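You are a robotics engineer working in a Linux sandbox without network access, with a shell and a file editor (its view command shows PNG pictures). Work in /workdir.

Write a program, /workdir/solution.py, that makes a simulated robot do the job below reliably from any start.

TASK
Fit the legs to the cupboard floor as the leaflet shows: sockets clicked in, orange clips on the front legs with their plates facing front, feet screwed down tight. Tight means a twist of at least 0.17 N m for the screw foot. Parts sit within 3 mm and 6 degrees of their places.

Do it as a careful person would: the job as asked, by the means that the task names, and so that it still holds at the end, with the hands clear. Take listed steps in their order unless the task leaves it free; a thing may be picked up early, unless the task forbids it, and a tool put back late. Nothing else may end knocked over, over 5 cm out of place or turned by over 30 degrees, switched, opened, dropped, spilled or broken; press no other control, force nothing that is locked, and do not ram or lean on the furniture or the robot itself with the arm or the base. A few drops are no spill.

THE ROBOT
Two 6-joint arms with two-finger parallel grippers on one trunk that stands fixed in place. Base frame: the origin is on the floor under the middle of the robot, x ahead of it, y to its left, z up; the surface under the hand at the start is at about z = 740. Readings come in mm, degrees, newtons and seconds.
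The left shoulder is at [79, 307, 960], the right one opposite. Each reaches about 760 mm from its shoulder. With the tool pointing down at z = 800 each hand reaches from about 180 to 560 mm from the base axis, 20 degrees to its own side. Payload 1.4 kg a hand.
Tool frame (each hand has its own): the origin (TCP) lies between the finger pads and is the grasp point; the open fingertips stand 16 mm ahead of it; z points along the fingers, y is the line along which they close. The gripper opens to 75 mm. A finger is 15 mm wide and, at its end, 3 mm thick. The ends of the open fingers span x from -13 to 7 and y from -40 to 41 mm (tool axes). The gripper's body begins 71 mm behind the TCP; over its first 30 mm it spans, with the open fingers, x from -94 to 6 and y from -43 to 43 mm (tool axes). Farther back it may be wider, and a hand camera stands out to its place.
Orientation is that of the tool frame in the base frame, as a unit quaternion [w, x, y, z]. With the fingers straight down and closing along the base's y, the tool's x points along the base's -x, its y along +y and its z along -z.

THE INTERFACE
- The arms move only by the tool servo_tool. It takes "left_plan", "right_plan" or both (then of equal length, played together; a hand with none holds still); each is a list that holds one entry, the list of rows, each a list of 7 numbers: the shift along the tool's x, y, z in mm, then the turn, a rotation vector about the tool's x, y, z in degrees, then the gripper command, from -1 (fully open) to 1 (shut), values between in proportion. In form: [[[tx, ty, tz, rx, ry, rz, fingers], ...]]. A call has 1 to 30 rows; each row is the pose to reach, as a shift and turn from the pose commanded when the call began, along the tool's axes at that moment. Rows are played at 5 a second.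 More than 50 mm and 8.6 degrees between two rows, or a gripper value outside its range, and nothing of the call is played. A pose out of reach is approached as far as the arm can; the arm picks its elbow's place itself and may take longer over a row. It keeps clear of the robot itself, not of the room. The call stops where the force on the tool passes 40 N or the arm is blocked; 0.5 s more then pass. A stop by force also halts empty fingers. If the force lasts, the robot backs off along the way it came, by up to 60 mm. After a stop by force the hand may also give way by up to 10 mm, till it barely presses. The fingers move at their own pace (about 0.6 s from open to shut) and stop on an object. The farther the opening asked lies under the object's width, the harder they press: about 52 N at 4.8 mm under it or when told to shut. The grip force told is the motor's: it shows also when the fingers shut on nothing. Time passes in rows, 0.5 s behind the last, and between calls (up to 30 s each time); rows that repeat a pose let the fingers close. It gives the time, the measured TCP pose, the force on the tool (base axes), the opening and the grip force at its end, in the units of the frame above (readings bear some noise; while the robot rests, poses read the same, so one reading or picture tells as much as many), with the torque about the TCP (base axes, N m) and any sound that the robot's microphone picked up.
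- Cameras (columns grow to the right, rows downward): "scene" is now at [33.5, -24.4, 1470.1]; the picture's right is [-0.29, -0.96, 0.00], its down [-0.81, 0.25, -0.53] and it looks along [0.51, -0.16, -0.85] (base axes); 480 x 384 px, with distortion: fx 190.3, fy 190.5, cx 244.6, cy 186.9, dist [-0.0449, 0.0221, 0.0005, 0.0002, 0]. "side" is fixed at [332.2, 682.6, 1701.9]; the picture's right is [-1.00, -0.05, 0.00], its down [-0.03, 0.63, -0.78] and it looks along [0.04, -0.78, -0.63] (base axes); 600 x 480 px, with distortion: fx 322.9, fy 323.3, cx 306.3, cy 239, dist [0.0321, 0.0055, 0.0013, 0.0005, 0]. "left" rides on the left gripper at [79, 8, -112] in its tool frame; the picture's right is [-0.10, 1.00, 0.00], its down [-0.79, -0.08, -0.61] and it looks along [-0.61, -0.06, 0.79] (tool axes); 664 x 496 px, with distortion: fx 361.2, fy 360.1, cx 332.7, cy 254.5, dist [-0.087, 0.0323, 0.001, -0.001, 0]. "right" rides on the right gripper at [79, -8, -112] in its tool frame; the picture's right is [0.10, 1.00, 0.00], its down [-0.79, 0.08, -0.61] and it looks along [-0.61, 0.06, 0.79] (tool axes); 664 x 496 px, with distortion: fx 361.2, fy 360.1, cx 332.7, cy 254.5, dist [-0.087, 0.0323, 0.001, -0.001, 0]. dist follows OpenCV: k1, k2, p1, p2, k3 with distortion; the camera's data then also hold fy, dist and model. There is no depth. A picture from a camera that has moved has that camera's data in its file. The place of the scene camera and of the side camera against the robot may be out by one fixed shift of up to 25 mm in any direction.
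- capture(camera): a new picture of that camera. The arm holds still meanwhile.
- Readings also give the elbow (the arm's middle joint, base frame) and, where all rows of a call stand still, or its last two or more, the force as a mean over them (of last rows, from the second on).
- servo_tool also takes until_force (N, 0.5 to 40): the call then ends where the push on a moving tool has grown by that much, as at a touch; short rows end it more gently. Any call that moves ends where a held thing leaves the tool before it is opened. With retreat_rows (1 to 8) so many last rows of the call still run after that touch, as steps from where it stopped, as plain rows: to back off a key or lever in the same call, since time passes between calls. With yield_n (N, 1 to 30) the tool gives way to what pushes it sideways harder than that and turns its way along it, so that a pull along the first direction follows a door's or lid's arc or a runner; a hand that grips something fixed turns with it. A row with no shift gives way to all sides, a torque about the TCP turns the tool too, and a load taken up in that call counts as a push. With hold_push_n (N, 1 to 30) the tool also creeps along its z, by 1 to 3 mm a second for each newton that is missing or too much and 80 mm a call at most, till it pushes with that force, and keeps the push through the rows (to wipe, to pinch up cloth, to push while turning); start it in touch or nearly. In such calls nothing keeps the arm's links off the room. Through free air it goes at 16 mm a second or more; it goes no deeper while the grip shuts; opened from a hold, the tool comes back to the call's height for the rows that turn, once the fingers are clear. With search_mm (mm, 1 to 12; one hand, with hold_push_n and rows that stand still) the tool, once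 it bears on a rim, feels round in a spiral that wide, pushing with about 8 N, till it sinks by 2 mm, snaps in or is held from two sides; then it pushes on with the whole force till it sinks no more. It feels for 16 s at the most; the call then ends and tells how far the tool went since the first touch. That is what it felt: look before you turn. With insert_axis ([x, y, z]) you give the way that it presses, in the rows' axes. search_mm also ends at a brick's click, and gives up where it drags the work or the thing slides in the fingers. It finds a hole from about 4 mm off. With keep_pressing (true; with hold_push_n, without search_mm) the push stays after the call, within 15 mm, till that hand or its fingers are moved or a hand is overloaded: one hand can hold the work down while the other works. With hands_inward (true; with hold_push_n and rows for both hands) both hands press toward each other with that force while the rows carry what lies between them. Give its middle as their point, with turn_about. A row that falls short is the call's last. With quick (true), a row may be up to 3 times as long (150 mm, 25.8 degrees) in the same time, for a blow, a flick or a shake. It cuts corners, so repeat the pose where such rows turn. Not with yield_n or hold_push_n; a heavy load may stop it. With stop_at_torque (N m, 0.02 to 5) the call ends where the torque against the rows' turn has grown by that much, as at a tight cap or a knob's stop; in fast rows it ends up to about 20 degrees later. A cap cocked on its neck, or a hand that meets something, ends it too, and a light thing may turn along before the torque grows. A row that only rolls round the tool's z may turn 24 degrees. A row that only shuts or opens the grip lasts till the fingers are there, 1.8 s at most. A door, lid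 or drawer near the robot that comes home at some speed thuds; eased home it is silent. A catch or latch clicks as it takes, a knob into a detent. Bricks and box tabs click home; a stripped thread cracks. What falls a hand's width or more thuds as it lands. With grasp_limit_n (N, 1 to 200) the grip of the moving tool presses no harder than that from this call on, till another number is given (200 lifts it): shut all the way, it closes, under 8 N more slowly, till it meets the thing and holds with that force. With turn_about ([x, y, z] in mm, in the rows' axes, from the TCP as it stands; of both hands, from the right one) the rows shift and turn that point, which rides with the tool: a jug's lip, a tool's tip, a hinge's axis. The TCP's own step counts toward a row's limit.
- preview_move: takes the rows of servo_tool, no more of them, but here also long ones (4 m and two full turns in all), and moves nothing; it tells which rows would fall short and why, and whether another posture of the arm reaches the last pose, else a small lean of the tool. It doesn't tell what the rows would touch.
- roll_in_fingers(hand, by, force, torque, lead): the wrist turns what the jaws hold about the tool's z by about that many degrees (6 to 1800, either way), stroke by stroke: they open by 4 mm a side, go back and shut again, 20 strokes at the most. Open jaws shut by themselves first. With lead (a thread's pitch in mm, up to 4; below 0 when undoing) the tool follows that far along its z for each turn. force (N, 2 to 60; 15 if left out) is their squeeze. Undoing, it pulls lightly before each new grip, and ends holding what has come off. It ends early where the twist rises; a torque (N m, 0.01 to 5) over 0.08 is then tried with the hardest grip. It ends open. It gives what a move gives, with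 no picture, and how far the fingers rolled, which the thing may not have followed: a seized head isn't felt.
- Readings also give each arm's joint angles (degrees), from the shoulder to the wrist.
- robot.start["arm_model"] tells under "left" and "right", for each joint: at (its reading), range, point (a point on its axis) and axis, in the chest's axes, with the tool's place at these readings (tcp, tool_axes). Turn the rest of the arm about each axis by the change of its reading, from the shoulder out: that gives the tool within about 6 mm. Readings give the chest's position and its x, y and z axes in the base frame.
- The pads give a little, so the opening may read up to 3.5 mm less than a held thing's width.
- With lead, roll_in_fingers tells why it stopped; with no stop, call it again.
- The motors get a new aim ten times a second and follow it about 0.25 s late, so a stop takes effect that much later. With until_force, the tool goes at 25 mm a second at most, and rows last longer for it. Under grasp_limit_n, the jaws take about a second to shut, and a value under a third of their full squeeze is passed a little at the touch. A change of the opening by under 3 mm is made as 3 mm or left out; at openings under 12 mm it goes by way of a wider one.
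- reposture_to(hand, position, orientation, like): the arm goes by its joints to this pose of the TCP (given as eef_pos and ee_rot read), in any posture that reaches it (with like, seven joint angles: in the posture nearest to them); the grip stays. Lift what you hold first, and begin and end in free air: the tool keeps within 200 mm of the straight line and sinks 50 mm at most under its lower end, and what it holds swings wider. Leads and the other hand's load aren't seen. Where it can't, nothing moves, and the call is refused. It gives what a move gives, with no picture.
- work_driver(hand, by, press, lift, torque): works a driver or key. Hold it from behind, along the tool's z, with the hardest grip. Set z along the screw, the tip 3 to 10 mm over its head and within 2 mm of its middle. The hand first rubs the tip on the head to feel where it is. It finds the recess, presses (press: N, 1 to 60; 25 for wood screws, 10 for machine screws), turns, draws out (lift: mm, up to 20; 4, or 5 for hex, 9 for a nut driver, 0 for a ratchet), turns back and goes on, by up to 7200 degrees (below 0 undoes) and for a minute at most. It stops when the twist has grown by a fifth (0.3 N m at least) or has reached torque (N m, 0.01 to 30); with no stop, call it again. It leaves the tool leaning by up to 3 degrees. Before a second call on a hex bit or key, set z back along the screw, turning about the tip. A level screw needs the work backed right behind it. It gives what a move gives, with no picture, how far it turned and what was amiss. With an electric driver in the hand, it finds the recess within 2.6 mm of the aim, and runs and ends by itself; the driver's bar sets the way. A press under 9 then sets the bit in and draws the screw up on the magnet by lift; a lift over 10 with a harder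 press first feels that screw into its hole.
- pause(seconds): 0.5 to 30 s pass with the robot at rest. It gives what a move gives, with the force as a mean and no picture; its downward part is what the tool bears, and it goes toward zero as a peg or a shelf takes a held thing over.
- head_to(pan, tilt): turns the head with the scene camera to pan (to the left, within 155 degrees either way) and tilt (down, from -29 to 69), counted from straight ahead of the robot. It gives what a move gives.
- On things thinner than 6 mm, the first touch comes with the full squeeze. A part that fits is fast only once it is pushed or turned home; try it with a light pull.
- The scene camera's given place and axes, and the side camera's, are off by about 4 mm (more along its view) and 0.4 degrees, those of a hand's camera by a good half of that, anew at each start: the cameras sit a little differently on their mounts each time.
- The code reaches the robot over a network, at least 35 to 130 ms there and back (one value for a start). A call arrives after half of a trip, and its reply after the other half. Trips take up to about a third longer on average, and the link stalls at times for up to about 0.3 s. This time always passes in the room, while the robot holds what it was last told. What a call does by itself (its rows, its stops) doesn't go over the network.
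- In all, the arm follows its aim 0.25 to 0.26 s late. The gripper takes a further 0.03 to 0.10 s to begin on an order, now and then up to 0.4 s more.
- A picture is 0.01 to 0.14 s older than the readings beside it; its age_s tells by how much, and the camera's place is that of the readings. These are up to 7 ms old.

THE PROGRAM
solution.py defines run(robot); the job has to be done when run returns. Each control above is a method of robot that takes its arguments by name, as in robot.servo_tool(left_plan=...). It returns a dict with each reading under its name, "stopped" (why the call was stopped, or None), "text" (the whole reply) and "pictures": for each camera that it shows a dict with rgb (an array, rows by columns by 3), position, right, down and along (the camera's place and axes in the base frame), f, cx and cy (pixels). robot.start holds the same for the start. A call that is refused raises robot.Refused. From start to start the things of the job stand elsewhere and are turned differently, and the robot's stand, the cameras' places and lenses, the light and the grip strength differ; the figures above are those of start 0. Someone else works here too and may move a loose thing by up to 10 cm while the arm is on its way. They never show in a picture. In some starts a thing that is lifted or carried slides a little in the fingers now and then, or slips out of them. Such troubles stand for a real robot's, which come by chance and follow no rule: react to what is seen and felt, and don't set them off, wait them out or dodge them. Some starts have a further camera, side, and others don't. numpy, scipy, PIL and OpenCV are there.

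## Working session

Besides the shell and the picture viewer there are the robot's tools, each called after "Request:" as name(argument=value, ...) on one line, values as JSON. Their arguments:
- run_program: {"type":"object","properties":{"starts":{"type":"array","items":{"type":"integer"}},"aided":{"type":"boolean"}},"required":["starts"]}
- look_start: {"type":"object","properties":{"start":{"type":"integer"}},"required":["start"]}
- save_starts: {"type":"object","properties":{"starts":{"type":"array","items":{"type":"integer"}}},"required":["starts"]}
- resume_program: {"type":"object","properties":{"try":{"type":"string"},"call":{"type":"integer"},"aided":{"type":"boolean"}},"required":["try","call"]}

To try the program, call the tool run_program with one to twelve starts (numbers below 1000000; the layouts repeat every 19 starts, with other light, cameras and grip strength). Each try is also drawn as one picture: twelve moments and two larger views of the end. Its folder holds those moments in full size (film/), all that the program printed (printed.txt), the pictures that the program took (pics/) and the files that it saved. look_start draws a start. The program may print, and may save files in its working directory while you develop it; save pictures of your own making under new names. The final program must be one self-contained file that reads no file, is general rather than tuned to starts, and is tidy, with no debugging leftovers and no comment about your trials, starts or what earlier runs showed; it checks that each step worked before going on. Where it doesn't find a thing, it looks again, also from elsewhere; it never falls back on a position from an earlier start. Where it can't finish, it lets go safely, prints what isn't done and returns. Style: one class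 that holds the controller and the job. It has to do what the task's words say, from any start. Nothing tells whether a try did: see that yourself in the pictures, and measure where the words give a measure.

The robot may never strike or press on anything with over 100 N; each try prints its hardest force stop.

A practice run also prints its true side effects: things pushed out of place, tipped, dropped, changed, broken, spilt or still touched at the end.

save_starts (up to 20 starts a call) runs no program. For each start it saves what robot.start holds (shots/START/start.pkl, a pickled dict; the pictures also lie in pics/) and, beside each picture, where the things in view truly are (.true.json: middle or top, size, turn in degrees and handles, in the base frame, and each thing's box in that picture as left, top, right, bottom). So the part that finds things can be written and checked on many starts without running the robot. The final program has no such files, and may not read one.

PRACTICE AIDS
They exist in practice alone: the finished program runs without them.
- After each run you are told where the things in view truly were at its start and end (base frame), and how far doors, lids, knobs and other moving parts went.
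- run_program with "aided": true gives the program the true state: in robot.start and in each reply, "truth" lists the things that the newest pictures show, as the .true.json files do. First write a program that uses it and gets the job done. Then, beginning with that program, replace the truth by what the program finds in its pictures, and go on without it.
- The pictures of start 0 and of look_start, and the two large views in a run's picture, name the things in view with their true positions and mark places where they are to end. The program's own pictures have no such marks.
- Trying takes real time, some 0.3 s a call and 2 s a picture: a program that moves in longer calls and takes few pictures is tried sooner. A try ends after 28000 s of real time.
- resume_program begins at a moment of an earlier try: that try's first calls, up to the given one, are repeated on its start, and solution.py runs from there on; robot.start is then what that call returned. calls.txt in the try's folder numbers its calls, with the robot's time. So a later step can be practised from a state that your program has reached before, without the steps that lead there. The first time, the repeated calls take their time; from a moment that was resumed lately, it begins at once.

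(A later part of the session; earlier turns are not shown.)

```bash
cd /workdir && sed -n 330,650p src/d_robot.py
```

```text
        known = np.array([self.middle_of(p)[:2] for p in self.parts if not self.in_hand(p)]).reshape(-1, 2)
        return [(kind, shift(*spot) @ resting(kind, kind.tilt))
                for spot in part_candidates(views, kind, xs, ys, self.missing(kind.name) + 6)
                if np.all(np.linalg.norm(known - spot[:2], axis=1) > 25)]

    def find_parts(self, views, name, guesses):
        """Adds the missing parts of a name from those guesses that the nearest views bear out best."""
        found = []
        for kind, guess in guesses:
            corners = apply(guess, np.concatenate(kind.rough.solids))
            sights = [view for view in views
                      if usable(view, view.robot, project(view, apply(view.from_world, corners))).mean() > 0.85]
            sights.sort(key=lambda view: np.linalg.norm(view.camera[:3, 3] - guess[:3, 3]))
            fits = [self.locate(view, kind, guess, view.robot, 14 if kind.tilt else 8) for view in sights[:3]]
            agreeing = [f for f in fits if f.count >= 20 and np.linalg.norm(f.moved) < (25 if kind.tilt else 15)]
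            if agreeing:
                best = max(agreeing, key=lambda f: f.support)
                supports = [best.support] + [f.support for f in agreeing] + [0.4] * (len(fits) - len(agreeing))
                found.append((np.mean(supports), Record(name=name, kind=kind, pose=best.pose, corner=None, done=False)))
        added = []
        for support, part in sorted(found, key=lambda f: -f[0]):
            apart = all(np.linalg.norm((self.middle_of(p) - self.middle_of(part))[:2]) > 30 for p in added)
            if support > 0.62 and apart and len(added) < self.missing(name):
                added.append(part)
        self.parts += added
        return added

    def find_leaflet(self, views):
        x, y, _ = self.state[FLOOR_STATE]
        ring = rectangle(148, LEAFLET_HALF, 0) + [148, 0, 0]
        frame = pose(turn(1, LEAFLET_LEAN - 90), (0, 0, TABLE))
        found = sheet_candidates(views, ring, frame, x + np.arange(130, 400, 10.0), y + np.arange(-200, 201, 14.0),
                                 np.arange(-20, 21, 4.0), 4)
        places = np.array([p.pose[:3, 3] for p in self.parts]).reshape(-1, 3)
        for x, y, yaw in found:
            behind, across, _ = apply(inverse(upright(x, y, TABLE, yaw)), places).T
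            if not np.any((behind > 0) & (np.abs(across) < LEAFLET_HALF)):
                self.leaflet = upright(x, y, TABLE, yaw)
                return

    def find_jig(self, views):
        """Notes the neighbouring jig, known by its green rim, as something to keep off."""
        spots = []
        for view in views:
            sight = rays(view, view.green[usable(view, view.robot, view.green)]) @ view.camera[:3, :3].T
            sight = sight[sight[:, 2] < -0.3]
            spots.append((view.camera[:3, 3] + sight * (TABLE + 8 - view.camera[2, 3]) / sight[:, 2:])[:, :2])
        spots = np.concatenate(spots)
        spots = spots[np.all((spots > [200, 150]) & (spots < [700, 600]), 1)]
        if len(spots) > 100:
            (near, edge), (far, _) = np.percentile(spots, [2, 98], axis=0)
            places = np.array([p.pose[:2, 3] for p in self.parts]).reshape(-1, 2)
            if not np.any((places[:, 0] > near) & (places[:, 0] < far) & (places[:, 1] > edge)):
                self.jig = near - 15, max(far + 15, near + 170), edge - 5

    # ------------------------------------------------------------ keeping clear

    def clearance(self, points, ignore=(), ground=True):
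        """Distance from sets of world points (..., n, 3) to the nearest known obstacle."""
        gaps = [to_robot(points)]
        if ground:
            gaps.append(points[..., 2] - TABLE)
            gaps.append(to_box(apply(inverse(self.floor()), points), -np.r_[FLOOR_HALF, 30], np.r_[FLOOR_HALF, 0]))
        if self.leaflet is not None:
            local = apply(inverse(self.leaflet @ pose(turn(1, LEAFLET_LEAN))), points)
            gaps.append(to_box(local, (0, -LEAFLET_HALF, 0), (150, LEAFLET_HALF, 300)) - 6)
        if self.jig is not None:
            near, far, edge = self.jig
            gaps += [to_box(points, (near, edge + inset, 0), (far, 900, TABLE + height))
                     for inset, height in ((0, 45), (90, 110))]
        for part in self.parts:
            if not self.in_hand(part) and not any(part is other for other in ignore):
                x, y, z = self.middle_of(part)
                gaps += [to_post(points, x, y, radius, z - part.kind.height / 2 + top) for radius, top in part.kind.tiers]
        return np.min([g.min(-1) for g in gaps], 0)

    def load_points(self, hand):
        """Points over the hand and what it holds, in the tool's frame."""
        points, part = gripper_points(max(self.opening(hand), 37.5 * (1 - self.fingers[hand]))), self.held[hand]
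        if part is not None:
            rings = [circle(radius, z, 10) for radius, top in KINDS[part.name].tiers for z in (0, top / 2, top)]
            points = np.r_[points, apply(part.grasp, np.concatenate(rings))]
        return points

    def raised(self, hand, tool, height):
        """Joints for the tool lifted to a height, shifted or leant as far as the arm needs for that."""
        outward = tool[:2, 3] - [60, -300 * SIDE[hand]]
        outward /= np.linalg.norm(outward)
        options, changes = [], itertools.product(range(-80, 200, 20), range(0, 41, 5))
        for back, lean in sorted(changes, key=lambda change: abs(change[0]) + 4 * change[1]):
            leant = from_step([0, 0, 0, outward[1] * lean, -outward[0] * lean, 0])[:3, :3] @ tool[:3, :3]
            options.append(pose(leant, np.r_[tool[:2, 3] - back * outward, max(height, tool[2, 3])]))
        points = self.load_points(hand)
        for option in np.array(options)[self.room(hand, np.array(options)) > 3]:
            if to_robot(apply(option, points)).min() > 10:
                return self.joints_for(hand, option)
        return None

    def ascent(self, hand, tool, height):
        """Joints on the way from a pose up to a height: first out from under the robot's shelf, then up."""
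        if tool[2, 3] >= height:
            return []
        placed = apply(tool, self.load_points(hand))
        overlap = SHELF_HIGH[0] + 12 - placed[placed[:, 2] < SHELF_HIGH[2], 0].min(initial=np.inf)
        if overlap < 3:
            return [self.raised(hand, tool, height)]
        tool = shift(x=overlap) @ tool
        return [self.joints_for(hand, tool), self.raised(hand, tool, height)]

    def route(self, hand, goal):
        """Joint readings along a clear way to the goal, or None."""
        start, first, last = self.tool(hand), self.joints(hand), self.joints_for(hand, goal)
        if np.isnan(last).any():
            return None
        points, best = self.load_points(hand), (6, None)
        tips = np.array([apply(start, points), apply(goal, points)])
        ends, moves = self.clearance(tips), tips[1] - tips[0]
        cruise = TABLE + 110 + max(start[2, 3] - tips[0, :, 2].min(), goal[2, 3] - tips[1, :, 2].min())
        heights = list(np.arange(cruise, cruise + 130, 25)) + [cruise - 25, cruise - 50, 0]
        if np.linalg.norm(moves, axis=1).max() < 80 or np.linalg.norm(moves[:, :2], axis=1).max() < 30:
            heights.insert(0, 0)
        for height in heights:
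            stops = [first] + self.ascent(hand, start, height) + self.ascent(hand, goal, height)[::-1] + [last]
            if any(stop is None or np.isnan(stop).any() for stop in stops):
                continue
            way = self.way_through(hand, stops)
            placed = np.array([apply(self.tool(hand, joints), points) for joints in way])
            moved = [np.linalg.norm(placed - placed[i], axis=-1).min(-1) for i in (0, -1)]
            gaps = self.clearance(placed)
            gap = gaps[gaps < np.minimum(ends[0] + 0.15 * moved[0], ends[1] + 0.15 * moved[1]) - 3].min(initial=30)
            if gap >= 25:
                return way
            best = max(best, (gap, way), key=lambda option: option[0])
        return best[1]

    @staticmethod
    def way_through(hand, stops):
        way = stops[:1]
        for a, b in zip(stops, stops[1:]):
            length = np.linalg.norm((arm_frames(hand, a)[-1] - arm_frames(hand, b)[-1])[:3, 3])
            way += list(np.linspace(a, b, int(max(length / 12, np.abs(b - a).max() / 3)) + 2)[1:])
        return way

    # ------------------------------------------------------------ moving

    def servo(self, hand, steps, **options):
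        rows = [[float(v) for v in step] + [self.fingers[hand]] for step in steps]
        try:
            reply = self.robot.servo_tool(**{hand + "_plan": [rows]}, **options)
        except self.robot.Refused as refusal:
            raise Setback(f"a move was refused ({refusal})") from refusal
        self.now.update(reply)
        self.clicks += any(word in str(reply.get("heard")) for word in ("snap", "click"))
        part = self.held[hand]
        if part is not None and self.opening(hand) < part.kind.width - 6:
            self.held[hand] = None
            self.forget(part, self.tool(hand)[:2, 3])
            raise Setback(f"a {part.name} slipped out of the fingers")
        return reply

    def follow(self, hand, way, stride=32.0, **options):
        """Plays a fine list of joint readings in rows of at most stride mm. False if it was stopped."""
        poses, rows = [self.reading(hand)] + [arm_frames(hand, joints)[-1] for joints in way], []
        last = poses[0]
        for here, following in zip(poses[1:], poses[2:] + [None]):
            step = None if following is None else to_step(inverse(last) @ following)
            if step is None or np.linalg.norm(step[:3]) > stride or np.linalg.norm(step[3:]) > 8:
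                pieces = int(np.max(np.linalg.norm(to_step(inverse(last) @ here).reshape(2, 3), axis=1) / [45, 8])) + 1
                rows += [between(last, here, (i + 1) / pieces) for i in range(pieces)]
                last = here
        origin = poses[0]
        while rows:
            count = 1
            while count < min(len(rows), 30) and np.linalg.norm(to_step(inverse(origin) @ rows[count])[3:]) < 60:
                count += 1
            if self.servo(hand, [to_step(inverse(origin) @ row) for row in rows[:count]], **options)["stopped"]:
                return False
            origin, rows = rows[count - 1], rows[count:]
        return True

    def travel(self, hand, goal):
        """Goes to a true tool pose clear of everything known, the other arm out of the way."""
        for _ in range(2):
            way = self.route(hand, goal)
            if way is None:
                return False
            self.follow(hand, way)
            miss = to_step(inverse(goal) @ self.tool(hand))
            if np.linalg.norm(miss[:3]) < 8 and np.linalg.norm(miss[3:]) < 4:
                return True
        return False

    def line(self, hand, goal, stride=12.0, **options):
        """Goes straight to a nearby true tool pose."""
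        start = self.tool(hand)
        size = np.linalg.norm(to_step(inverse(start) @ goal).reshape(2, 3), axis=1)
        count = int(max(size[0] / stride, size[1] / 6)) + 1
        way = [self.joints_for(hand, between(start, goal, (i + 1) / count)) for i in range(count)]
        way = [joints for joints in way if not np.isnan(joints).any()]
        return self.follow(hand, way, stride, **options) and len(way) == count

    def settle(self, hand, goal, point=PAD, mm=0.7, degrees=0.7, tries=6):
        """Goes to a nearby pose and corrects for the joints' friction, judged at a tool point."""
        for _ in range(tries):
            self.line(hand, goal)
            here = self.tool(hand)
            miss = (apply(goal, point) - apply(here, point)) * [1, 1, 0.5]
            if np.linalg.norm(miss) < mm and np.linalg.norm(to_step(inverse(goal) @ here)[3:]) < degrees:
                return True
        return np.linalg.norm(miss) < 4 * mm

    def set_fingers(self, hand, opening, **options):
        self.fingers[hand] = float(np.clip(1 - opening / 37.5, -1, 1))
        return self.servo(hand, [np.zeros(6)], **options)

    def park(self, hand):
        goal = tool_pose((270, -400 * SIDE[hand], 970), -25 * SIDE[hand], 0)
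        return np.linalg.norm((goal - self.tool(hand))[:3, 3]) < 20 or self.travel(hand, goal)

    def take_turn(self, hand):
        """Sends the other arm out of this one's way."""
        return self.park("left" if hand == "right" else "right")

    # ------------------------------------------------------------ the survey

    def look_from(self, hand, position, heading, pitch):
        """A view from a pose given as for the right hand; the left takes its mirror image."""
        x, y, z = position
        goal = tool_pose((x, y * SIDE[hand], z), heading * SIDE[hand], pitch)
        joints = self.raised(hand, goal, z)
        if joints is not None:
            self.travel(hand, self.tool(hand, joints))
        return self.photograph(hand)

    def look_at(self, hand, point, distance, heading=None):
        """A view of a point from about that far, along about that heading if one is given; None if out of reach."""
        aim = apply(self.camera_mount(hand, self.state), np.array([0, -0.25, 0.97]) * distance)
        tools = shift(*point) @ LEANS @ shift(*PAD) @ shift(*-aim)
        costs = self.awkwardness(hand, tools, 75, 0, [], wanted=40) + (PITCHES / 15) ** 2
        costs += self.blindness(hand, tools, point)
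        if heading is not None:
            costs += (wrap(HEADINGS - heading)[:, None] / 25) ** 2
        best = np.unravel_index(costs.argmin(), costs.shape)
        if np.isinf(costs[best]) or not self.take_turn(hand) or not self.travel(hand, tools[best]):
            return None
        return self.photograph(hand)

    def survey(self):
        """Learns the arms' errors on the floor's holes and finds the parts."""
        views = []
        for hand in SIDE:
            self.park(hand)
        for hand in SIDE:
            self.take_turn(hand)
            fingers_seen = learnt = False
            for position, heading, pitch in FLOOR_VIEWS + BENCH_VIEWS:
                view = self.look_from(hand, position, heading, pitch)
                fingers_seen = fingers_seen or self.see_fingers(view)
                if learnt:
                    self.see_floor(view)
                else:
                    learnt = self.floor_known and self.search_floor(view, False) or self.search_floor(view, True)
                views.append(view)
        if not self.floor_known:
            return False
        for view in views:
            self.aim(view)
        for name in ("leg", "socket", "clip", "foot"):
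            self.find_parts(views, name, self.guesses(views, KINDS[name], *BENCH_GRID))
        self.find_leaflet(views)
        self.find_jig(views)
        for name in KINDS:
            if self.missing(name):
                self.search(name)
        return True

    def find_strays(self, views, name, xs, ys):
        """Looks for missing parts however they may have come to rest, also on their corners."""
        kind = KINDS[name]
        guesses = [(kind, self.seat(name, corner) @ shift(z=z)) for corner in self.open_corners(name)
                   for z in (THREAD_START * (name == "foot"), kind.travel) if self.fitted(name, corner) is None]
        for variant in [kind] + [k for k in DROPPED if k.name == name]:
            guesses += self.guesses(views, variant, xs, ys)
        self.find_parts(views, name, guesses)

    def search(self, name):
        """Looks for the missing parts of a name: round the place where one was lost, then all over the bench."""
        near, views = self.lost_at.pop(name, None), []

        def look(hand, x, y, distance, heading):
            view = self.look_at(hand, (x, y, TABLE), distance, heading)
            if view is not None:
                self.see_floor(view)
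                views.append(view)

        if near is not None:
            hand, span = "left" if near[1] > 0 else "right", np.arange(-170, 171, 4.0)
            self.set_fingers(hand, 75)
            for heading in (-45, 45, 0):
                look(hand, *near, 380, heading)
            self.find_strays(views, name, near[0] + span, near[1] + span)
        for hand in SIDE:
            if self.missing(name):
                self.set_fingers(hand, 75)
                for (x, y), heading in itertools.product(SEARCH_SPOTS, (-30, 60)):
                    look(hand, x, y * SIDE[hand], 340, heading * SIDE[hand])
                self.find_strays(views, name, *BENCH_GRID)

    def find_floor(self, view):
        """True if a view shows the floor where it is expected; else the floor is looked for anew from farther off."""
        if self.see_floor(view):
            return True
        middle = self.floor()[:3, 3]
        for heading in (0, 45, -45):
            view = self.look_at(view.hand, middle, 420, heading) or view
            if self.see_floor(view) or self.search_floor(view, True):
                return False
        raise Setback("the cupboard floor can't be made out")
```

```bash
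cd /workdir && sed -n 1,250p src/e_job.py
```

```text
    # ------------------------------------------------------------ choosing grasps

    def awkwardness(self, hand, tools, opening, rise, ignore, wanted=12):
        """How hard it is for a hand to come down by rise to each of these tool poses; inf if it can't."""
        room = np.minimum(self.room(hand, tools), self.room(hand, shift(z=rise) @ tools))
        costs, near = np.full(room.shape, np.inf), room > 2
        if near.any():
            points, tools = gripper_points(opening), tools[near]
            placed = points @ tools[:, :3, :3].transpose(0, 2, 1) + tools[:, None, :3, 3]
            gap = np.min([self.clearance(placed, ignore, ground=False), to_robot(placed + [0, 0, rise]).min(-1),
                          self.clearance(placed[:, points[:, 2] < -10], ignore)], 0)
            sway = np.nan_to_num(arm_joints(hand, tools)[:, 4] - 90)
            cost = 30 / room[near] + np.maximum(wanted - gap, 0) ** 2 / wanted + (sway / 40) ** 2
            costs[near] = np.where(gap > -3, cost, np.inf)
        return costs

    def blindness(self, hand, tools, point):
        """How badly the robot's shelf hides a point from the camera at each of these tool poses."""
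        eyes = (tools @ self.mount[hand])[..., :3, 3]
        return np.clip(6 - shelf_gap(eyes, np.subtract(point, eyes)) / 2, 0, 20)

    def lean_costs(self, hand, point, opening, rise, ignore):
        """Awkwardness of each heading and pitch for a hand whose pads meet at a point."""
        tools = shift(*point) @ LEANS
        costs = self.awkwardness(hand, tools, opening, rise, ignore) + ((PITCHES - 18) / 22) ** 2
        return costs + self.blindness(hand, shift(z=rise) @ tools, point)

    def table_costs(self, part, place):
        kind = part.kind
        return {hand: self.lean_costs(hand, apply(place, [0, 0, kind.grip]), kind.opening, kind.rise, [part])
                for hand in SIDE}

    def corner_costs(self, name, corner):
        kind, ignore = KINDS[name], self.stack(corner) + [p for p in self.loose(name) if self.on_floor(p)]
        point = apply(self.seat(name, corner), [0, 0, kind.grip])
        return {hand: self.lean_costs(hand, point, kind.width + 14, kind.travel + kind.hover, ignore) for hand in SIDE}

    def on_floor(self, part):
        return self.ground_height(part.pose[:3, 3]) > TABLE

    def repeat_costs(self, hand, part, headings):
        """What speaks against headings from which the hand has tried for this part before."""
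        earlier = [heading for by, heading, spot in self.tried
                   if by == hand and np.linalg.norm(spot - part.pose[:3, 3]) < 25]
        return 6 * np.exp(-(wrap(np.subtract.outer(headings, earlier)) / 25) ** 2).sum(-1)

    def grip_costs(self, hand, part, place):
        costs = self.repeat_costs(hand, part, HEADINGS)
        if part.name == "clip":  # the fingers have to keep off its plate and its gap
            skew = np.abs(wrap(HEADINGS - yaw_of(place) - 90, 180))
            costs += np.where(skew < 33, (skew / 12) ** 2, np.inf)
        return costs[:, None]

    def pair_up(self, part, start, pick_costs, end, put_costs):
        """The cheapest grasp that serves at both ends, given each hand's costs there."""
        period, ways = part.kind.period or 7.5, []
        steps = {int(round((yaw_of(end) - yaw_of(start) + spin) / 7.5)) for spin in np.arange(0, 360, period)}
        for hand in SIDE:
            costs = pick_costs[hand] + self.grip_costs(hand, part, start)
            costs += np.min([np.roll(put_costs[hand], -step, 0) for step in steps], 0)
            heading, pitch = np.unravel_index(costs.argmin(), costs.shape)
            ways.append(Record(part=part, hand=hand, heading=HEADINGS[heading], pitch=PITCHES[pitch],
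                               cost=costs[heading, pitch], corner=None, place=end))
        return min(ways, key=lambda way: way.cost)

    def free_places(self, part):
        """Places where a part can be stood for a while, the handiest for both arms first."""
        spots = [apply(self.floor(), [x, 5, 0]) for x in (0, -50, 50) if part.name != "foot"]
        spots += sorted(box(range(240, 480, 40), range(-280, 281, 40), [TABLE]), key=lambda s: np.hypot(s[0] - 300, s[1]))
        places = []
        for spot in spots:
            clear = self.clearance(spot + [[0, 0, 5]], [part], ground=False) > 50
            level = np.all(self.ground_height(spot + circle(45, 0, 12)) == round(spot[2]))
            if clear and level and all(np.linalg.norm(spot - p[:3, 3]) > 45 for p in places):
                places.append(upright(*spot))
        return places[:10]

    def plan(self, name):
        """The next move: a loose part straight to a free corner, or first to a place where it is easier to take."""
        parts, corners = self.loose(name), self.open_corners(name)
        picks = [self.table_costs(part, part.pose) for part in parts]
        puts = {corner: self.corner_costs(name, corner) for corner in corners}
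        ways = {(index, corner): self.pair_up(part, part.pose, picks[index], self.seat(name, corner), puts[corner])
                for index, part in enumerate(parts) for corner in corners}
        pairings = [list(enumerate(order)) for order in itertools.permutations(corners, len(parts))]
        pairing = min(pairings, key=lambda pairs: sum(min(ways[pair].cost, 40) for pair in pairs))

        def urgency(pair):
            pick, put = (min(c.min() for c in costs.values()) for costs in (picks[pair[0]], puts[pair[1]]))
            return min(pick, 199) + min(ways[pair].cost, 99) - 3 * min(put, 20) - 150 * self.on_floor(parts[pair[0]])

        index, corner = min(pairing, key=urgency)
        part, best = parts[index], ways[index, corner]
        best.corner = corner
        for place in self.free_places(part) if best.cost > 20 else []:
            there = self.table_costs(part, place)
            for yaw in np.arange(0, part.kind.period or 1, 15):
                rest = place @ upright(0, 0, 0, yaw)
                way = self.pair_up(part, part.pose, picks[index], rest, there)
                way.cost += 8 + self.pair_up(part, rest, there, self.seat(name, corner), puts[corner]).cost
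                best = min(best, way, key=lambda option: option.cost)
        if np.isinf(best.cost):
            self.forget(part, part.pose[:2, 3])
            raise Setback(f"no hand can take a {name} to its corner")
        return best

    def plan_righting(self, part):
        """The grasp across a fallen part, and the place, that let a hand turn it toward upright most easily."""
        kind, pitches, ways = part.kind, np.arange(-35, 51, 5.0), []
        point, rest = apply(part.pose, [0, 0, kind.grip]), resting(kind, kind.righted)
        spins = np.array([upright(0, 0, 0, spin) for spin in HEADINGS[::2]])[:, None] @ rest
        places = self.free_places(part)[:5]
        for hand, spin, side in itertools.product(SIDE, np.arange(0, 360, kind.period or 45), (-90, 90)):
            lying = part.pose @ upright(0, 0, 0, spin)
            heading = yaw_of(lying) + side
            tools = np.array([tool_pose(point, heading, pitch) @ shift(*-PAD) for pitch in pitches])
            picks = self.awkwardness(hand, tools, kind.opening, kind.rise, [part], 8)
            picks += self.repeat_costs(hand, part, heading) + self.blindness(hand, shift(z=kind.rise) @ tools, point)
            for place in places if np.isfinite(picks).any() else []:
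                puts = self.awkwardness(hand, place @ spins @ inverse(lying) @ tools, kind.width + 14, 30, [part], 8)
                costs = picks + puts.min(0)
                ways.append(Record(cost=costs.min(), hand=hand, heading=heading, pitch=pitches[costs.argmin()],
                                   lying=lying, place=place, rest=rest))
        best = min(ways, key=lambda way: way.cost, default=None)
        if best is None or np.isinf(best.cost):
            self.forget(part, point[:2])
            raise Setback(f"no hand can stand a fallen {part.name} up")
        return best

    def handiest(self, hand, poses, rise, ignore):
        """Which of these poses of the held part is the handiest."""
        part = self.held[hand]
        costs = self.awkwardness(hand, np.array(poses) @ inverse(part.grasp), part.kind.width + 14, rise, ignore)
        return None if np.isinf(costs.min()) else costs.argmin()

    # ------------------------------------------------------------ taking hold

    def see_part(self, view, part):
        """Corrects a loose part's place from a view. Gives how far it was off, or None if it isn't there."""
        fit = self.locate(view, part.kind, part.pose, self.mask(view, [part], part), 36)
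        if fit.support < 0.6 or fit.count < 25:
            return None
        part.pose = fit.pose
        return np.linalg.norm(fit.moved)

    def see_held(self, view):
        """Corrects how the held part sits in the fingers from a view."""
        part = self.held[view.hand]
        pivot = shift(*apply(inverse(part.grasp), PAD))
        axes, mask = pose(part.grasp[:3, :3].T), self.mask(view, [part], part)

        def place(x):
            return part.grasp @ pivot @ axes @ from_step(x[:6]) @ inverse(axes) @ upright(0, 0, 0, x[6]) @ inverse(pivot)

        def fit_within(spread, reaches):
            return fit_shape(view, part.kind.shape, lambda x: view.from_tool @ place(x), spread, mask, reaches=reaches)

        fit = fit_within(part.spread, (5, 3, 2.5, 2.5))
        for scale, reaches in ((1, (10, 7, 5, 3, 2.5)), (2, (22, 16, 11, 7, 5, 3, 2.5))):
            if fit.support < 0.88:
                wider = fit_within(np.diag(scale * GRASP_SPREAD) ** 2, reaches)
                fit = wider if wider.support > fit.support + 0.08 else fit
        if fit.support > 0.55:
            part.grasp, part.spread = place(fit.x), fit.covariance + np.diag(0.15 * GRASP_SPREAD) ** 2

    def pick(self, hand, part, heading, pitch):
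        kind = part.kind
        self.tried.append((hand, heading, part.pose[:3, 3]))
        self.take_turn(hand)
        self.fingers[hand] = 1 - kind.opening / 37.5

        def grip_pose(rise=0.0):
            return tool_pose(apply(part.pose, [0, 0, kind.grip]) + [0, 0, rise], heading, pitch) @ shift(*-PAD)

        for _ in range(3):
            if not self.travel(hand, grip_pose(kind.rise)):
                raise Setback(f"the way to a {part.name} is blocked")
            moved = self.see_part(self.photograph(hand), part)
            if moved is None:
                self.forget(part, part.pose[:2, 3])
                raise Setback(f"a {part.name} is not where it was")
            if moved < 7:
                break
            if np.isinf(self.awkwardness(hand, grip_pose()[None], kind.opening, kind.rise, [part])[0]):
                raise Setback(f"a {part.name} has to be taken another way")
        self.line(hand, grip_pose(kind.rise))
        if not self.settle(hand, grip_pose(), mm=1.2, degrees=1.5, tries=4):
            raise Setback(f"the fingers did not get round a {part.name}")
        self.set_fingers(hand, 0, grasp_limit_n=200)
        if not kind.width - 5 < self.opening(hand) < kind.width + 3:
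            self.set_fingers(hand, kind.opening)
            self.forget(part, part.pose[:2, 3])
            raise Setback(f"the fingers missed a {part.name}")
        part.grasp, part.spread = inverse(self.tool(hand)) @ part.pose, np.diag(GRASP_SPREAD) ** 2
        part.grasp[1, 3] -= apply(part.grasp, [0, 0, kind.grip])[1]
        self.held[hand] = part
        self.see_held(self.photograph(hand))
        self.rise(hand, max(28, kind.travel + 8) if self.on_floor(part) else 28)

    def let_go(self, hand):
        part, self.held[hand] = self.held[hand], None
        self.set_fingers(hand, part.kind.width + 14)

    def rise(self, hand, mm):
        self.line(hand, shift(z=mm) @ self.tool(hand))

    def set_down(self, hand, poses):
        """Puts the held part down in the handiest of these poses. False if the hand can't get to any."""
        part, choice = self.held[hand], self.handiest(hand, poses, 30, [])
        if choice is None or not self.travel(hand, shift(z=25) @ poses[choice] @ inverse(part.grasp)):
            return False
        view = self.photograph(hand)
        self.see_floor(view)
        self.see_held(view)
        goal = poses[choice] @ inverse(part.grasp)
        self.settle(hand, shift(z=8) @ goal, mm=1.5, tries=3)
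        self.line(hand, shift(z=-12) @ goal, 2, until_force=8)
        part.pose = shift(*(self.tool(hand) @ part.grasp - poses[choice])[:2, 3]) @ poses[choice]
        self.let_go(hand)
        self.rise(hand, KINDS[part.name].rise + 10)
        if part.kind.tilt:
            self.forget(part, part.pose[:2, 3])
        else:
            part.kind = KINDS[part.name]
        return True

    def stand_up(self, part):
        way = self.plan_righting(part)
        part.pose = way.lying
        self.pick(way.hand, part, way.heading, way.pitch)
        if not self.set_down(way.hand, [way.place @ upright(0, 0, 0, spin) @ way.rest for spin in HEADINGS]):
            raise Setback(f"a fallen {part.name} can't be brought to a free place")

    # ------------------------------------------------------------ fitting

    def look(self, hand):
        """Measures the held part and the floor in one view. False if the hand had to go and look for the floor."""
        view = self.photograph(hand)
        self.see_held(view)
        return self.find_floor(view)

    def line_up(self, hand, corner):
        """Brings the held part over a corner. Gives the turn at which it is to go in."""
        part = self.held[hand]
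        kind, above = part.kind, part.kind.travel + part.kind.hover
        spins = np.arange(0, 360, kind.period or 7.5) + CLIP_LEAD * (part.name == "clip")
        asides = [-0.5 * np.array(CORNERS[corner])] if part.name == "leg" else []  # a leg hides its own socket
        for aside in asides + [(0, 0)] * 4:
            seat = self.seat(part.name, corner)
            choice = self.handiest(hand, [seat @ upright(0, 0, 0, spin) for spin in spins], above, self.stack(corner))
```

```bash
cd /workdir && sed -n 250,470p src/e_job.py; cat dev/instr.py dev/x6.py dev/harness.py dev/snap.py dev/sn.py
```

```text
            choice = self.handiest(hand, [seat @ upright(0, 0, 0, spin) for spin in spins], above, self.stack(corner))
            if choice is None:
                break
            goal = upright(*aside, above, spins[choice])
            if self.travel(hand, seat @ goal @ inverse(part.grasp)) and self.look(hand):
                if np.linalg.norm(self.held_offset(hand, corner) - [0, 0, above]) < 7:
                    return spins[choice]
        raise Setback(f"the {part.name} can't be brought over its corner")

    def held_offset(self, hand, corner):
        part = self.held[hand]
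        return (inverse(self.seat(part.name, corner)) @ self.tool(hand) @ part.grasp)[:3, 3]

    def insert(self, hand, corner):
        """Pushes the held part home at a corner, trying again to one side where it meets the rim."""
        part, spin = self.held[hand], self.line_up(hand, corner)
        kind, home = part.kind, THREAD_START * (part.name == "foot")

        def goal(x, y, z):
            return self.seat(part.name, corner) @ upright(x, y, z, spin) @ inverse(part.grasp)

        odds, rims = 1 / (1 + np.sum(PECKS ** 2, 1) / 2.5) ** 2.5, [kind.travel]
        for attempt in range(15):
            if attempt % 3 == 0:
                self.settle(hand, goal(0, 0, kind.travel + 5), part.grasp[:3, 3], mm=1.0, tries=4)
                if not self.look(hand):
                    spin = self.line_up(hand, corner)
            aim = PECKS[(catch_chance(PECKS[:, None] - PECKS, kind.slack, 0.4) @ odds).argmax()]
            self.settle(hand, goal(*aim, kind.travel + 2), part.grasp[:3, 3], mm=0.5)
            tried, clicks = self.held_offset(hand, corner)[:2], self.clicks
            for push in (kind.push, kind.push + 8):
                self.line(hand, goal(*aim, home - 24), 3, until_force=push)
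                self.loosen_floor(0.4, 0.15)
                *aim, height = self.held_offset(hand, corner)
                if self.clicks > clicks if part.name == "socket" else height < home + 2.5:
                    return self.leave_fitted(hand, corner)
                if height > np.median(rims) - 3:
                    rims.append(height)
                    break
            odds *= 1 - 0.85 * catch_chance(PECKS - tried, kind.slack, 0.25)
            self.rise(hand, kind.travel + 4 - height)
        raise Setback(f"the {part.name} would not go in")

    def leave_fitted(self, hand, corner):
        """Lets go of a part at its corner and checks by eye that it sits right."""
        part = self.held[hand]
        kind, home = KINDS[part.name], THREAD_START * (part.name == "foot")
        yaw = wrap(yaw_of(inverse(self.floor()) @ self.tool(hand) @ part.grasp), kind.period) if kind.period else 0
        part.kind, part.corner, part.pose = kind, corner, upright(0, 0, home, yaw)
        self.let_go(hand)
        self.rise(hand, 12 if part.name == "foot" else kind.travel + 20)
        view = self.photograph(hand)
        self.see_floor(view)
        self.inspect(view, part)
        askew = part.name == "clip" and abs(yaw_of(part.pose) - CLIP_LEAD) > 2 + 0.5 * self.setbacks
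        if part.name == "socket":
            part.pose = np.eye(4)
        elif part.pose[2, 3] > home + 4 or askew:
            part.pose, part.corner = self.pose_of(part), None
            raise Setback(f"the {part.name} does not sit right")
        part.done = part.name != "foot"

    def inspect(self, view, part):
        """Measures the height and turn of a part at its corner. False if it can't be made out."""
        base = view.from_world @ self.pose_of(part)
        spread = np.diag([0.7, 0.7, 4, 0.5, 0.5, 6 if part.kind.period else 0.01]) ** 2
        mask = view.robot if part.name == "foot" else self.mask(view, [part], part)
        fits = [fit_shape(view, part.kind.shape, lambda x: base @ from_step(x), spread, mask, reaches=reaches)
                for reaches in ((5, 3, 2.5, 2.5), (16, 11, 7, 5, 3, 2.5))]
        fit = fits[int(fits[1].support > fits[0].support + 0.08)]
        if fit.support < 0.6 or fit.count < 30:
            return False
        part.pose = part.pose @ upright(0, 0, fit.x[2], fit.x[5])
        return True

    # ------------------------------------------------------------ screwing

    def plan_strokes(self, corner, usual):
        """The hand, pitch and range of headings that turn a corner's foot with the longest easy stroke."""
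        tools = shift(*apply(self.seat("foot", corner), [0, 0, KINDS["foot"].grip])) @ LEANS
        plans = []
        for hand in SIDE:
            costs = self.awkwardness(hand, tools, 68, THREAD_START + 22, self.stack(corner))
            for pitch, first in itertools.product(range(len(PITCHES)), range(len(HEADINGS))):
                worst = np.maximum.accumulate(np.roll(costs[:, pitch], -first)[:21])
                merits = 40 * np.log(np.arange(21) + 1e-3) - 3 * worst - 0.5 * abs(PITCHES[pitch]) + 8 * (hand == usual)
                steps = merits.argmax()
                plans.append(Record(merit=merits[steps], hand=hand, pitch=PITCHES[pitch],
                                    end=HEADINGS[first], start=HEADINGS[first] + 7.5 * steps))
        best = max(plans, key=lambda plan: plan.merit)
        if np.isinf(best.merit) or best.start == best.end:
            raise Setback("no hand can turn a foot")
        return best

    def screw(self, part, usual):
        """Turns a foot down its thread, stroke by stroke, till it is tight."""
        plan = self.plan_strokes(part.corner, usual)
        hand, grip = plan.hand, KINDS["foot"].grip

        def at(heading, rise=0.0):
            return tool_pose(apply(self.pose_of(part), [0, 0, grip + rise]), heading, plan.pitch) @ shift(*-PAD)

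        def heading_now():
            middle = (plan.start + plan.end) / 2
            across = self.tool(hand)[:2, 1]
            return middle + wrap(np.degrees(np.arctan2(-across[0], across[1])) - middle)

        def swing(end, step, lead, **options):
            start, origin = heading_now(), inverse(self.reading(hand))
            headings = np.linspace(start, end, int(abs(end - start) / step) + 2)[1:]
            joints = [self.joints_for(hand, at(h, lead * (h - start) / 360)) for h in headings]
            rows = [to_step(origin @ arm_frames(hand, j)[-1]) for j in joints if not np.isnan(j).any()]
            stopped = self.servo(hand, rows or [np.zeros(6)], **options)["stopped"]
            return stopped, start - heading_now()

        self.take_turn(hand)
        self.fingers[hand] = 1 - 68 / 37.5
        if not (self.travel(hand, at(plan.start, 22)) and self.find_floor(self.photograph(hand))):
            raise Setback("the hand did not get over a foot")
        self.line(hand, at(plan.start, 22))
        turned, stops = 0.0, 0
        while turned < 2600 and stops < 6 and not part.done:
            self.settle(hand, at(plan.start), mm=1.5, degrees=2, tries=2)
            view = self.photograph(hand)
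            self.loosen_floor(0.5, 0.2)
            if not any([self.see_floor(view), self.inspect(view, part)]):
                raise Setback("a foot can't be made out")
            self.settle(hand, at(plan.start), mm=1.0, degrees=2, tries=3)
            last = stops > 0 and part.pose[2, 3] < 2.5
            self.set_fingers(hand, 0, grasp_limit_n=22 if last else 18)
            if not 45 < self.opening(hand) < 53:
                self.set_fingers(hand, 68)
                raise Setback("the fingers missed a foot")
            if last:
                stopped, angle = swing(max(plan.end, plan.start - 40), 2, 0, stop_at_torque=0.3)
                part.done = bool(stopped)
            else:
                stopped, angle = swing(plan.end, 7.5, THREAD_PITCH, stop_at_torque=0.2)
            stops = stops + 1 if stopped else 0
            turned += max(angle, 10)
            part.pose = shift(z=max(part.pose[2, 3] - THREAD_PITCH * angle / 360, 0))
            self.set_fingers(hand, 68)
            if not part.done:
                swing(plan.start, 14, 0, quick=True)
        self.rise(hand, 30)
        if not part.done:
            raise Setback("a foot did not come tight")

    # ------------------------------------------------------------ the job

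    def fit_next(self, name):
        unturned = [p for p in self.parts if p.name == "foot" and p.corner is not None and not p.done]
        if unturned:
            return self.screw(unturned[0], None)
        if self.missing(name):
            self.search(name)
        if not self.loose(name):
            raise Setback(f"a {name} can't be found")
        for part in self.loose(name):
            if part.kind.tilt:
                return self.stand_up(part)
        way = self.plan(name)
        self.pick(way.hand, way.part, way.heading, way.pitch)
        if way.corner is not None:
            self.insert(way.hand, way.corner)
            if name == "foot":
                self.screw(way.part, way.hand)
        else:
            spins = np.arange(0, 360, KINDS[name].period or 7.5)
            if not self.set_down(way.hand, [way.place @ upright(0, 0, 0, spin) for spin in spins]):
                raise Setback(f"the {name} can't be brought to a free place")

    def free_hands(self):
        """Lifts the hands off the work and puts down whatever they still hold."""
        for hand in SIDE:
            part = self.held[hand]
            if self.tool(hand)[2, 3] < FLOOR_TOP + 140:
                self.rise(hand, 28)
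            if part is not None:
                rests = [upright(0, 0, 0, spin) @ resting(part.kind, part.kind.tilt) for spin in HEADINGS]
                if not any(self.set_down(hand, place @ np.array(rests)) for place in self.free_places(part)):
                    self.line(hand, shift(z=TABLE - self.tool(hand)[2, 3]) @ self.tool(hand), 4, until_force=8)
                    self.let_go(hand)
                    self.forget(part, self.tool(hand)[:2, 3])
                    self.rise(hand, 60)

    def fit_all(self, name):
        """Fits all parts of a name, starting afresh after each setback. False if it has to give up."""
        self.setbacks, troubled = 0, False
        for _ in range(30):
            if not self.open_corners(name) or self.setbacks >= 10:
                break
            try:
                if troubled:
                    self.free_hands()
                troubled = False
                self.fit_next(name)
            except Setback as setback:
                print(f"Trying again: {setback}.")
                self.setbacks, troubled = self.setbacks + 1, True
        return not self.open_corners(name)

    def run(self):
        try:
            if self.survey():
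                all(self.fit_all(name) for name in KINDS)
            self.free_hands()
            for hand in SIDE:
                self.park(hand)
        except Setback as setback:
            print(f"Stopping: {setback}.")
        left = [f"{len(self.open_corners(name))} x {name}" for name in KINDS if self.open_corners(name)]
        print("Not done: " + ", ".join(left) if left else "All legs are fitted.")
# logging of the perception steps (development only)
_mv=make_view
def make_view(p):
    v=_mv(p); v.rgb=np.asarray(p['rgb'],np.uint8); return v
def _wrap(name,after,before=None):
    f=getattr(LegFitter,name)
    def g(self,*a,**k):
        if before: before(self,*a,**k)
        t=time.process_time()
        try: r=f(self,*a,**k)
        except Setback as e:
            if name in('fit_next','free_hands'): log('SETBACK',e,'#',N(self),'p',self.robot.pics,self.now['clock'])
            raise
        if after: after(self,r,time.process_time()-t,*a,**k)
        return r
    setattr(LegFitter,name,g)
N=lambda s: s.robot.n+getattr(s.robot,'base',0)
def _meas(s,r,t,view,shape,*a,**k):
    log(f'   measure p{s.robot.pics} {view.hand[0]} sup {r.support:.2f} n {r.count} surprise {r.surprise:.1f}',r.x)
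_wrap('measure',_meas)
_wrap('find_parts',lambda s,r,t,views,name,*a: log('FOUND',name,[(p.pose[:2,3].round().tolist(),round(yaw_of(p.pose)),round(float(p.support),2)) for p in r],f'{t:.1f}s'))
_wrap('find_leaflet',lambda s,r,t,*a: log('leaflet',None if s.leaflet is None else (apply(s.leaflet,[96,0,0]),round(yaw_of(s.leaflet)-90)),f'{t:.1f}s'))
_wrap('travel',lambda s,r,t,hand,goal: r or log('TRAVEL FAILED',hand,goal[:3,3],s.tool(hand)[:3,3],'#',N(s)))
_wrap('survey',lambda s,r,t: log('survey',r,'floor',s.state[FLOOR_STATE],'jig',s.jig and np.round(s.jig),'\n',s.state[:21],'\n',s.state[27:48],f'{t:.1f}s'))
def checkpoint(f,*a):
    d={k:v for k,v in f.__dict__.items() if k not in('robot','now')}
    pickle.dump(d,open(f'ck{N(f)}.pkl','wb')); log('CHECKPOINT',N(f),f.now['clock'],*a)
def resume(robot,run,st,n):
    f=LegFitter.__new__(LegFitter); f.robot=Rec(robot); f.robot.base=n; f.now=dict(robot.start); f.__dict__.update(pickle.load(open(rundir(run,st)+f'/ck{n}.pkl','rb'))); return f
_wrap('fit_next',None,checkpoint)
TRUE={'socket':'leg socket','leg':'cabinet leg','clip':'plinth clip','foot':'screw foot','floor':'cupboard floor'}
def true(f,name,near):
    L=[x for x in f.robot.truth or [] if x['name']==TRUE[name]]
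    if not L: return None
    x=min(L,key=lambda x:np.linalg.norm(np.array(x['centre'])-near)); return x['centre'],x['yaw'],x['tilt']
def save(view,fit,name,sc=2):
    if not hasattr(fit,'pixels'): return
    lo=np.maximum(fit.pixels.min(0).astype(int)-25,0);hi=fit.pixels.max(0).astype(int)+25
    a=view.rgb[lo[1]:hi[1],lo[0]:hi[0]].astype(np.float32);a=np.clip((a/np.percentile(a,99))**0.6*235,0,255).astype(np.uint8)
    if max(a.shape)>330: sc=1
    a=cv2.resize(a,None,fx=sc,fy=sc,interpolation=cv2.INTER_CUBIC)
    for p,n,o in zip(fit.pixels,fit.normals,fit.on_edge):
        q=((p-lo+.5)*sc-.5);cv2.line(a,tuple(np.rint(q).astype(int)),tuple(np.rint(q+n*2).astype(int)),(0,255,0) if o else (255,0,0),1)
    os.makedirs('ov',exist_ok=True); Image.fromarray(a[::-1,::-1]).save('ov/'+name+'.jpg',quality=88)
_fit=fit_shape; FITS=[]
def fit_shape(*a,**k):
    FITS.append(_fit(*a,**k)); del FITS[:-40]; return FITS[-1]
def _clear(*a,**k): FITS.clear()
def _best():
    b=FITS[0]
    for f in FITS[1:]:
        if f.support>b.support+.08: b=f
    return b
def _held(s,r,t,view,*a):
    fit=_best(); log(f'   held p{s.robot.pics} {r} sup {fit.support:.2f}/{len(FITS)} n {fit.count}',fit.x); save(view,fit,f'{s.robot.pics}held')
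_wrap('see_held',_held,_clear)
def _insp(s,r,t,view,part):
    fit=_best(); P=s.pose_of(part); log(f'  INSPECT p{s.robot.pics} {part.name} {part.corner} {r} sup {fit.support:.2f} n {fit.count}',fit.x,f'z {part.pose[2,3]:.1f} yaw {yaw_of(part.pose):.1f}','true',true(s,part.name,P[:3,3]),(true(s,'floor',P[:3,3]) or [0,0])[1]); save(view,fit,f'{s.robot.pics}insp')
_wrap('inspect',_insp,_clear)
_wrap('see_floor',lambda s,r,t,view: (r and FITS[-1].support>.85) or save(view,_best(),f'{s.robot.pics}floor'),_clear)
def _loc(s,r,t,view,name,guess,mask,reach,*a,**k):
    if reach>10:
        log(f'   locate p{s.robot.pics} {name} sup {r.support:.2f} n {r.count}',(r.pose-guess)[:3,3],round(wrap(yaw_of(r.pose)-yaw_of(guess),KINDS[name].period or 1),1),'true',true(s,name,guess[:3,3])); save(view,r,f'{s.robot.pics}loc')
_wrap('locate',_loc)
def _rel(s,hand):
    p=s.held[hand]
    if p is None: return ''
    P=s.tool(hand)@p.grasp; c=min(range(4),key=lambda c:np.linalg.norm((s.seat(p.name,c)-P)[:2,3])); e=inverse(s.seat(p.name,c))@P
    return f'rel {e[:3,3]} yaw {wrap(yaw_of(e),KINDS[p.name].period or 1):.1f} tilt {tilt_of(e):.1f}'
def _settle(s,r,t,hand,goal,*a,**k):
    here=s.tool(hand); log('   settle',r,(here-goal)[:3,3],to_step(inverse(goal)@here)[3:],_rel(s,hand),'#',N(s))
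_wrap('settle',_settle)
_wrap('line',lambda s,r,t,hand,goal,*a,**k: 'until_force' in k and log('  PUSH',k['until_force'],_rel(s,hand),s.now.get('heard'),'#',N(s)))
_wrap('plan',lambda s,r,t,*a: log('PLAN',r.part.name,r.part.pose[:2,3],r.hand,r.heading,r.pitch,'->',r.corner,f'cost {r.cost:.1f} {t:.1f}s'))
_wrap('plan_strokes',lambda s,r,t,*a: log('STROKES',a,r.hand,r.pitch,r.start,r.end))
_wrap('pick',lambda s,r,t,hand,part,*a: log('PICKED',hand,part.name,'w',s.opening(hand),'#',N(s),s.now['clock']))
_wrap('screw',lambda s,r,t,part,*a: log('SCREWED',part.corner,[(n,true(s,n,s.pose_of(part)[:3,3])) for n in('foot','leg','clip','floor')]))
def go(f):
    try: f.run()
    except Exception: log('CRASH',traceback.format_exc()); print('CRASH',traceback.format_exc()[-600:])
    log('END',f.now['clock'],N(f),f.robot.pics,'cpu',round(time.process_time()))
def run(robot):
    go(LegFitter(Rec(robot)))
# development wrapper: logs calls, records replies, replays them offline
import os,sys,pickle,glob,time,traceback
import numpy as np
from PIL import Image
np.set_printoptions(precision=1,suppress=True,linewidth=200)
LOG=[None]
def log(*a):
    if LOG[0] is None: LOG[0]=open('log.txt','a',buffering=1)
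    print(*a,file=LOG[0])
def strip(o):
    o=dict(o); o['pictures']={k:{a:b for a,b in p.items() if a!='rgb'} for k,p in o.get('pictures',{}).items()}; return o
STD=('clock','left_','right_','chest','head','right joints','left joints')
class Rec:
    def __init__(s,r):
        s.r=r; s.base=0; s.start=r.start; s.Refused=r.Refused; s.n=0; s.truth=r.start.get('truth'); s.f=open('calls.pkl','wb'); s.pics=0
        pickle.dump(('start',{},dict(r.start)),s.f)
    def __getattr__(s,name):
        def call(**k):
            try: o=getattr(s.r,name)(**k)
            except s.Refused as e:
                log('REFUSED',name,e); pickle.dump((name,k,str(e)),s.f); s.f.flush(); raise
            s.n+=1; s.truth=o.get('truth',s.truth); pickle.dump((name,k,strip(o)),s.f); s.f.flush(); note(s,name,k,o); return o
        return call
def note(s,name,k,o):
    if name=='capture': s.pics+=1; return
    extra=[l for l in o['text'].split('\n') if not l.startswith(STD) and not l.startswith('truth')]
    opts={a:(np.round(b,2).tolist() if isinstance(b,(list,float)) else b) for a,b in k.items() if not a.endswith('plan')}
    if extra or opts or o['stopped']:
        h='left' if 'left_plan' in k or k.get('hand')=='left' else 'right'
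        log(f'  #{s.n} t={o.get("clock")}',name[:5],h[0],opts,'F',o.get(h+'_contact_force'),'Tz',o.get(h+'_ft_torque',[0]*3)[2],'w',o.get(h+'_gripper_width'),o.get(h+'_grasp_force'),'|',' '.join(extra)[:300])
class Replay:
    class Refused(Exception): pass
    class End(BaseException): pass
    def __init__(s,d,upto=10**9):
        s.f=open(d+'/calls.pkl','rb'); s.start=pickle.load(s.f)[2]; s.n=0; s.truth=s.start.get('truth'); s.upto=upto
        s.files=sorted((p for p in glob.glob(d+'/pics/*.png') if int(os.path.basename(p).split('_')[0])>0),key=lambda p:int(os.path.basename(p).split('_')[0])); s.pics=0
    def __getattr__(s,name):
        def call(**k):
            while True:
                try: n,k0,o=pickle.load(s.f)
                except EOFError: raise s.End()
                if not isinstance(o,str): s.n+=1
                if s.n>s.upto: raise s.End()
                if n==name: break
                print('replay diverged at',s.n,n,name); raise s.End()
            if isinstance(o,str): raise s.Refused(o)
            for c in o['pictures']: o['pictures'][c]['rgb']=np.array(Image.open(s.files[s.pics]).convert('RGB'))
            s.truth=o.get('truth',s.truth); note(s,name,k,o); return o
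        return call
def source():
    return '\n\n'.join(open(f).read() for f in sorted(glob.glob('/workdir/src/[a-z]_*.py')))
def rundir(run,st='*'): return glob.glob(f'/workdir/runs/{int(run):03d}_start{st}')[0]
# snapshots of the fitter before and after each picture (development only)
def add_snapshots(L,out,pics,truth):
    ph,sv=L.photograph,L.servo; cur=[]
    def data(f): return pickle.dumps({k:({a:b for a,b in x.items() if a not in('pictures','truth','text','arm_model')} if k=='now' else x) for k,x in f.__dict__.items() if k!='robot'})
    def flush():
        if cur:
            f,rec=cur.pop(); rec['after']=data(f); pickle.dump(rec,out); out.flush()
    def photograph(f,h):
        flush(); v=ph(f,h)
        cur.append((f,dict(n=pics(f),call=f.robot.n,before=data(f),truth=truth(f),hand=h,joints=v.joints,opening=v.opening,
                    cam=dict(f=v.focal[0],fy=v.focal[1],cx=v.centre[0],cy=v.centre[1],dist=v.dist))))
        return v
    def servo(f,*a,**k): flush(); return sv(f,*a,**k)
    L.photograph,L.servo=photograph,servo
    return flush
# reads the snapshots of a try
exec(open('/workdir/dev/off.py').read())
TRUE={'socket':'leg socket','leg':'cabinet leg','clip':'plinth clip','foot':'screw foot','floor':'cupboard floor'}
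class Snaps:
    def __init__(s,run,st):
        s.d=rundir(run,st); s.R={}; f=open(s.d+'/snaps.pkl','rb')
        while True:
            try: r=pickle.load(f)
            except EOFError: break
            s.R[r['n']]=r
        s.files=sorted((p for p in glob.glob(s.d+'/pics/*.png') if int(os.path.basename(p).split('_')[0])>0),key=lambda p:int(os.path.basename(p).split('_')[0]))
    def fitter(s,n,when='before'):
        f=LegFitter.__new__(LegFitter); f.__dict__.update(pickle.loads(s.R[n][when])); f.truth=s.R[n]['truth']; return f
    def at(s,n,when='before'):
        r=s.R[n]; f=s.fitter(n,when); rgb=np.array(Image.open(s.files[n-1]).convert('RGB'))
        v=make_view(dict(rgb=rgb,**r['cam'])); v.rgb=rgb.astype(np.float32); v.hand,v.joints,v.opening=r['hand'],r['joints'],r['opening']
        v.ground_height=f.ground_height; f.aim(v); return f,v
def true(f,name,near):
    L=[x for x in f.truth or [] if x['name']==TRUE[name]]
    return min(L,key=lambda x:np.linalg.norm(np.array(x['centre'])-near)) if L else None
```

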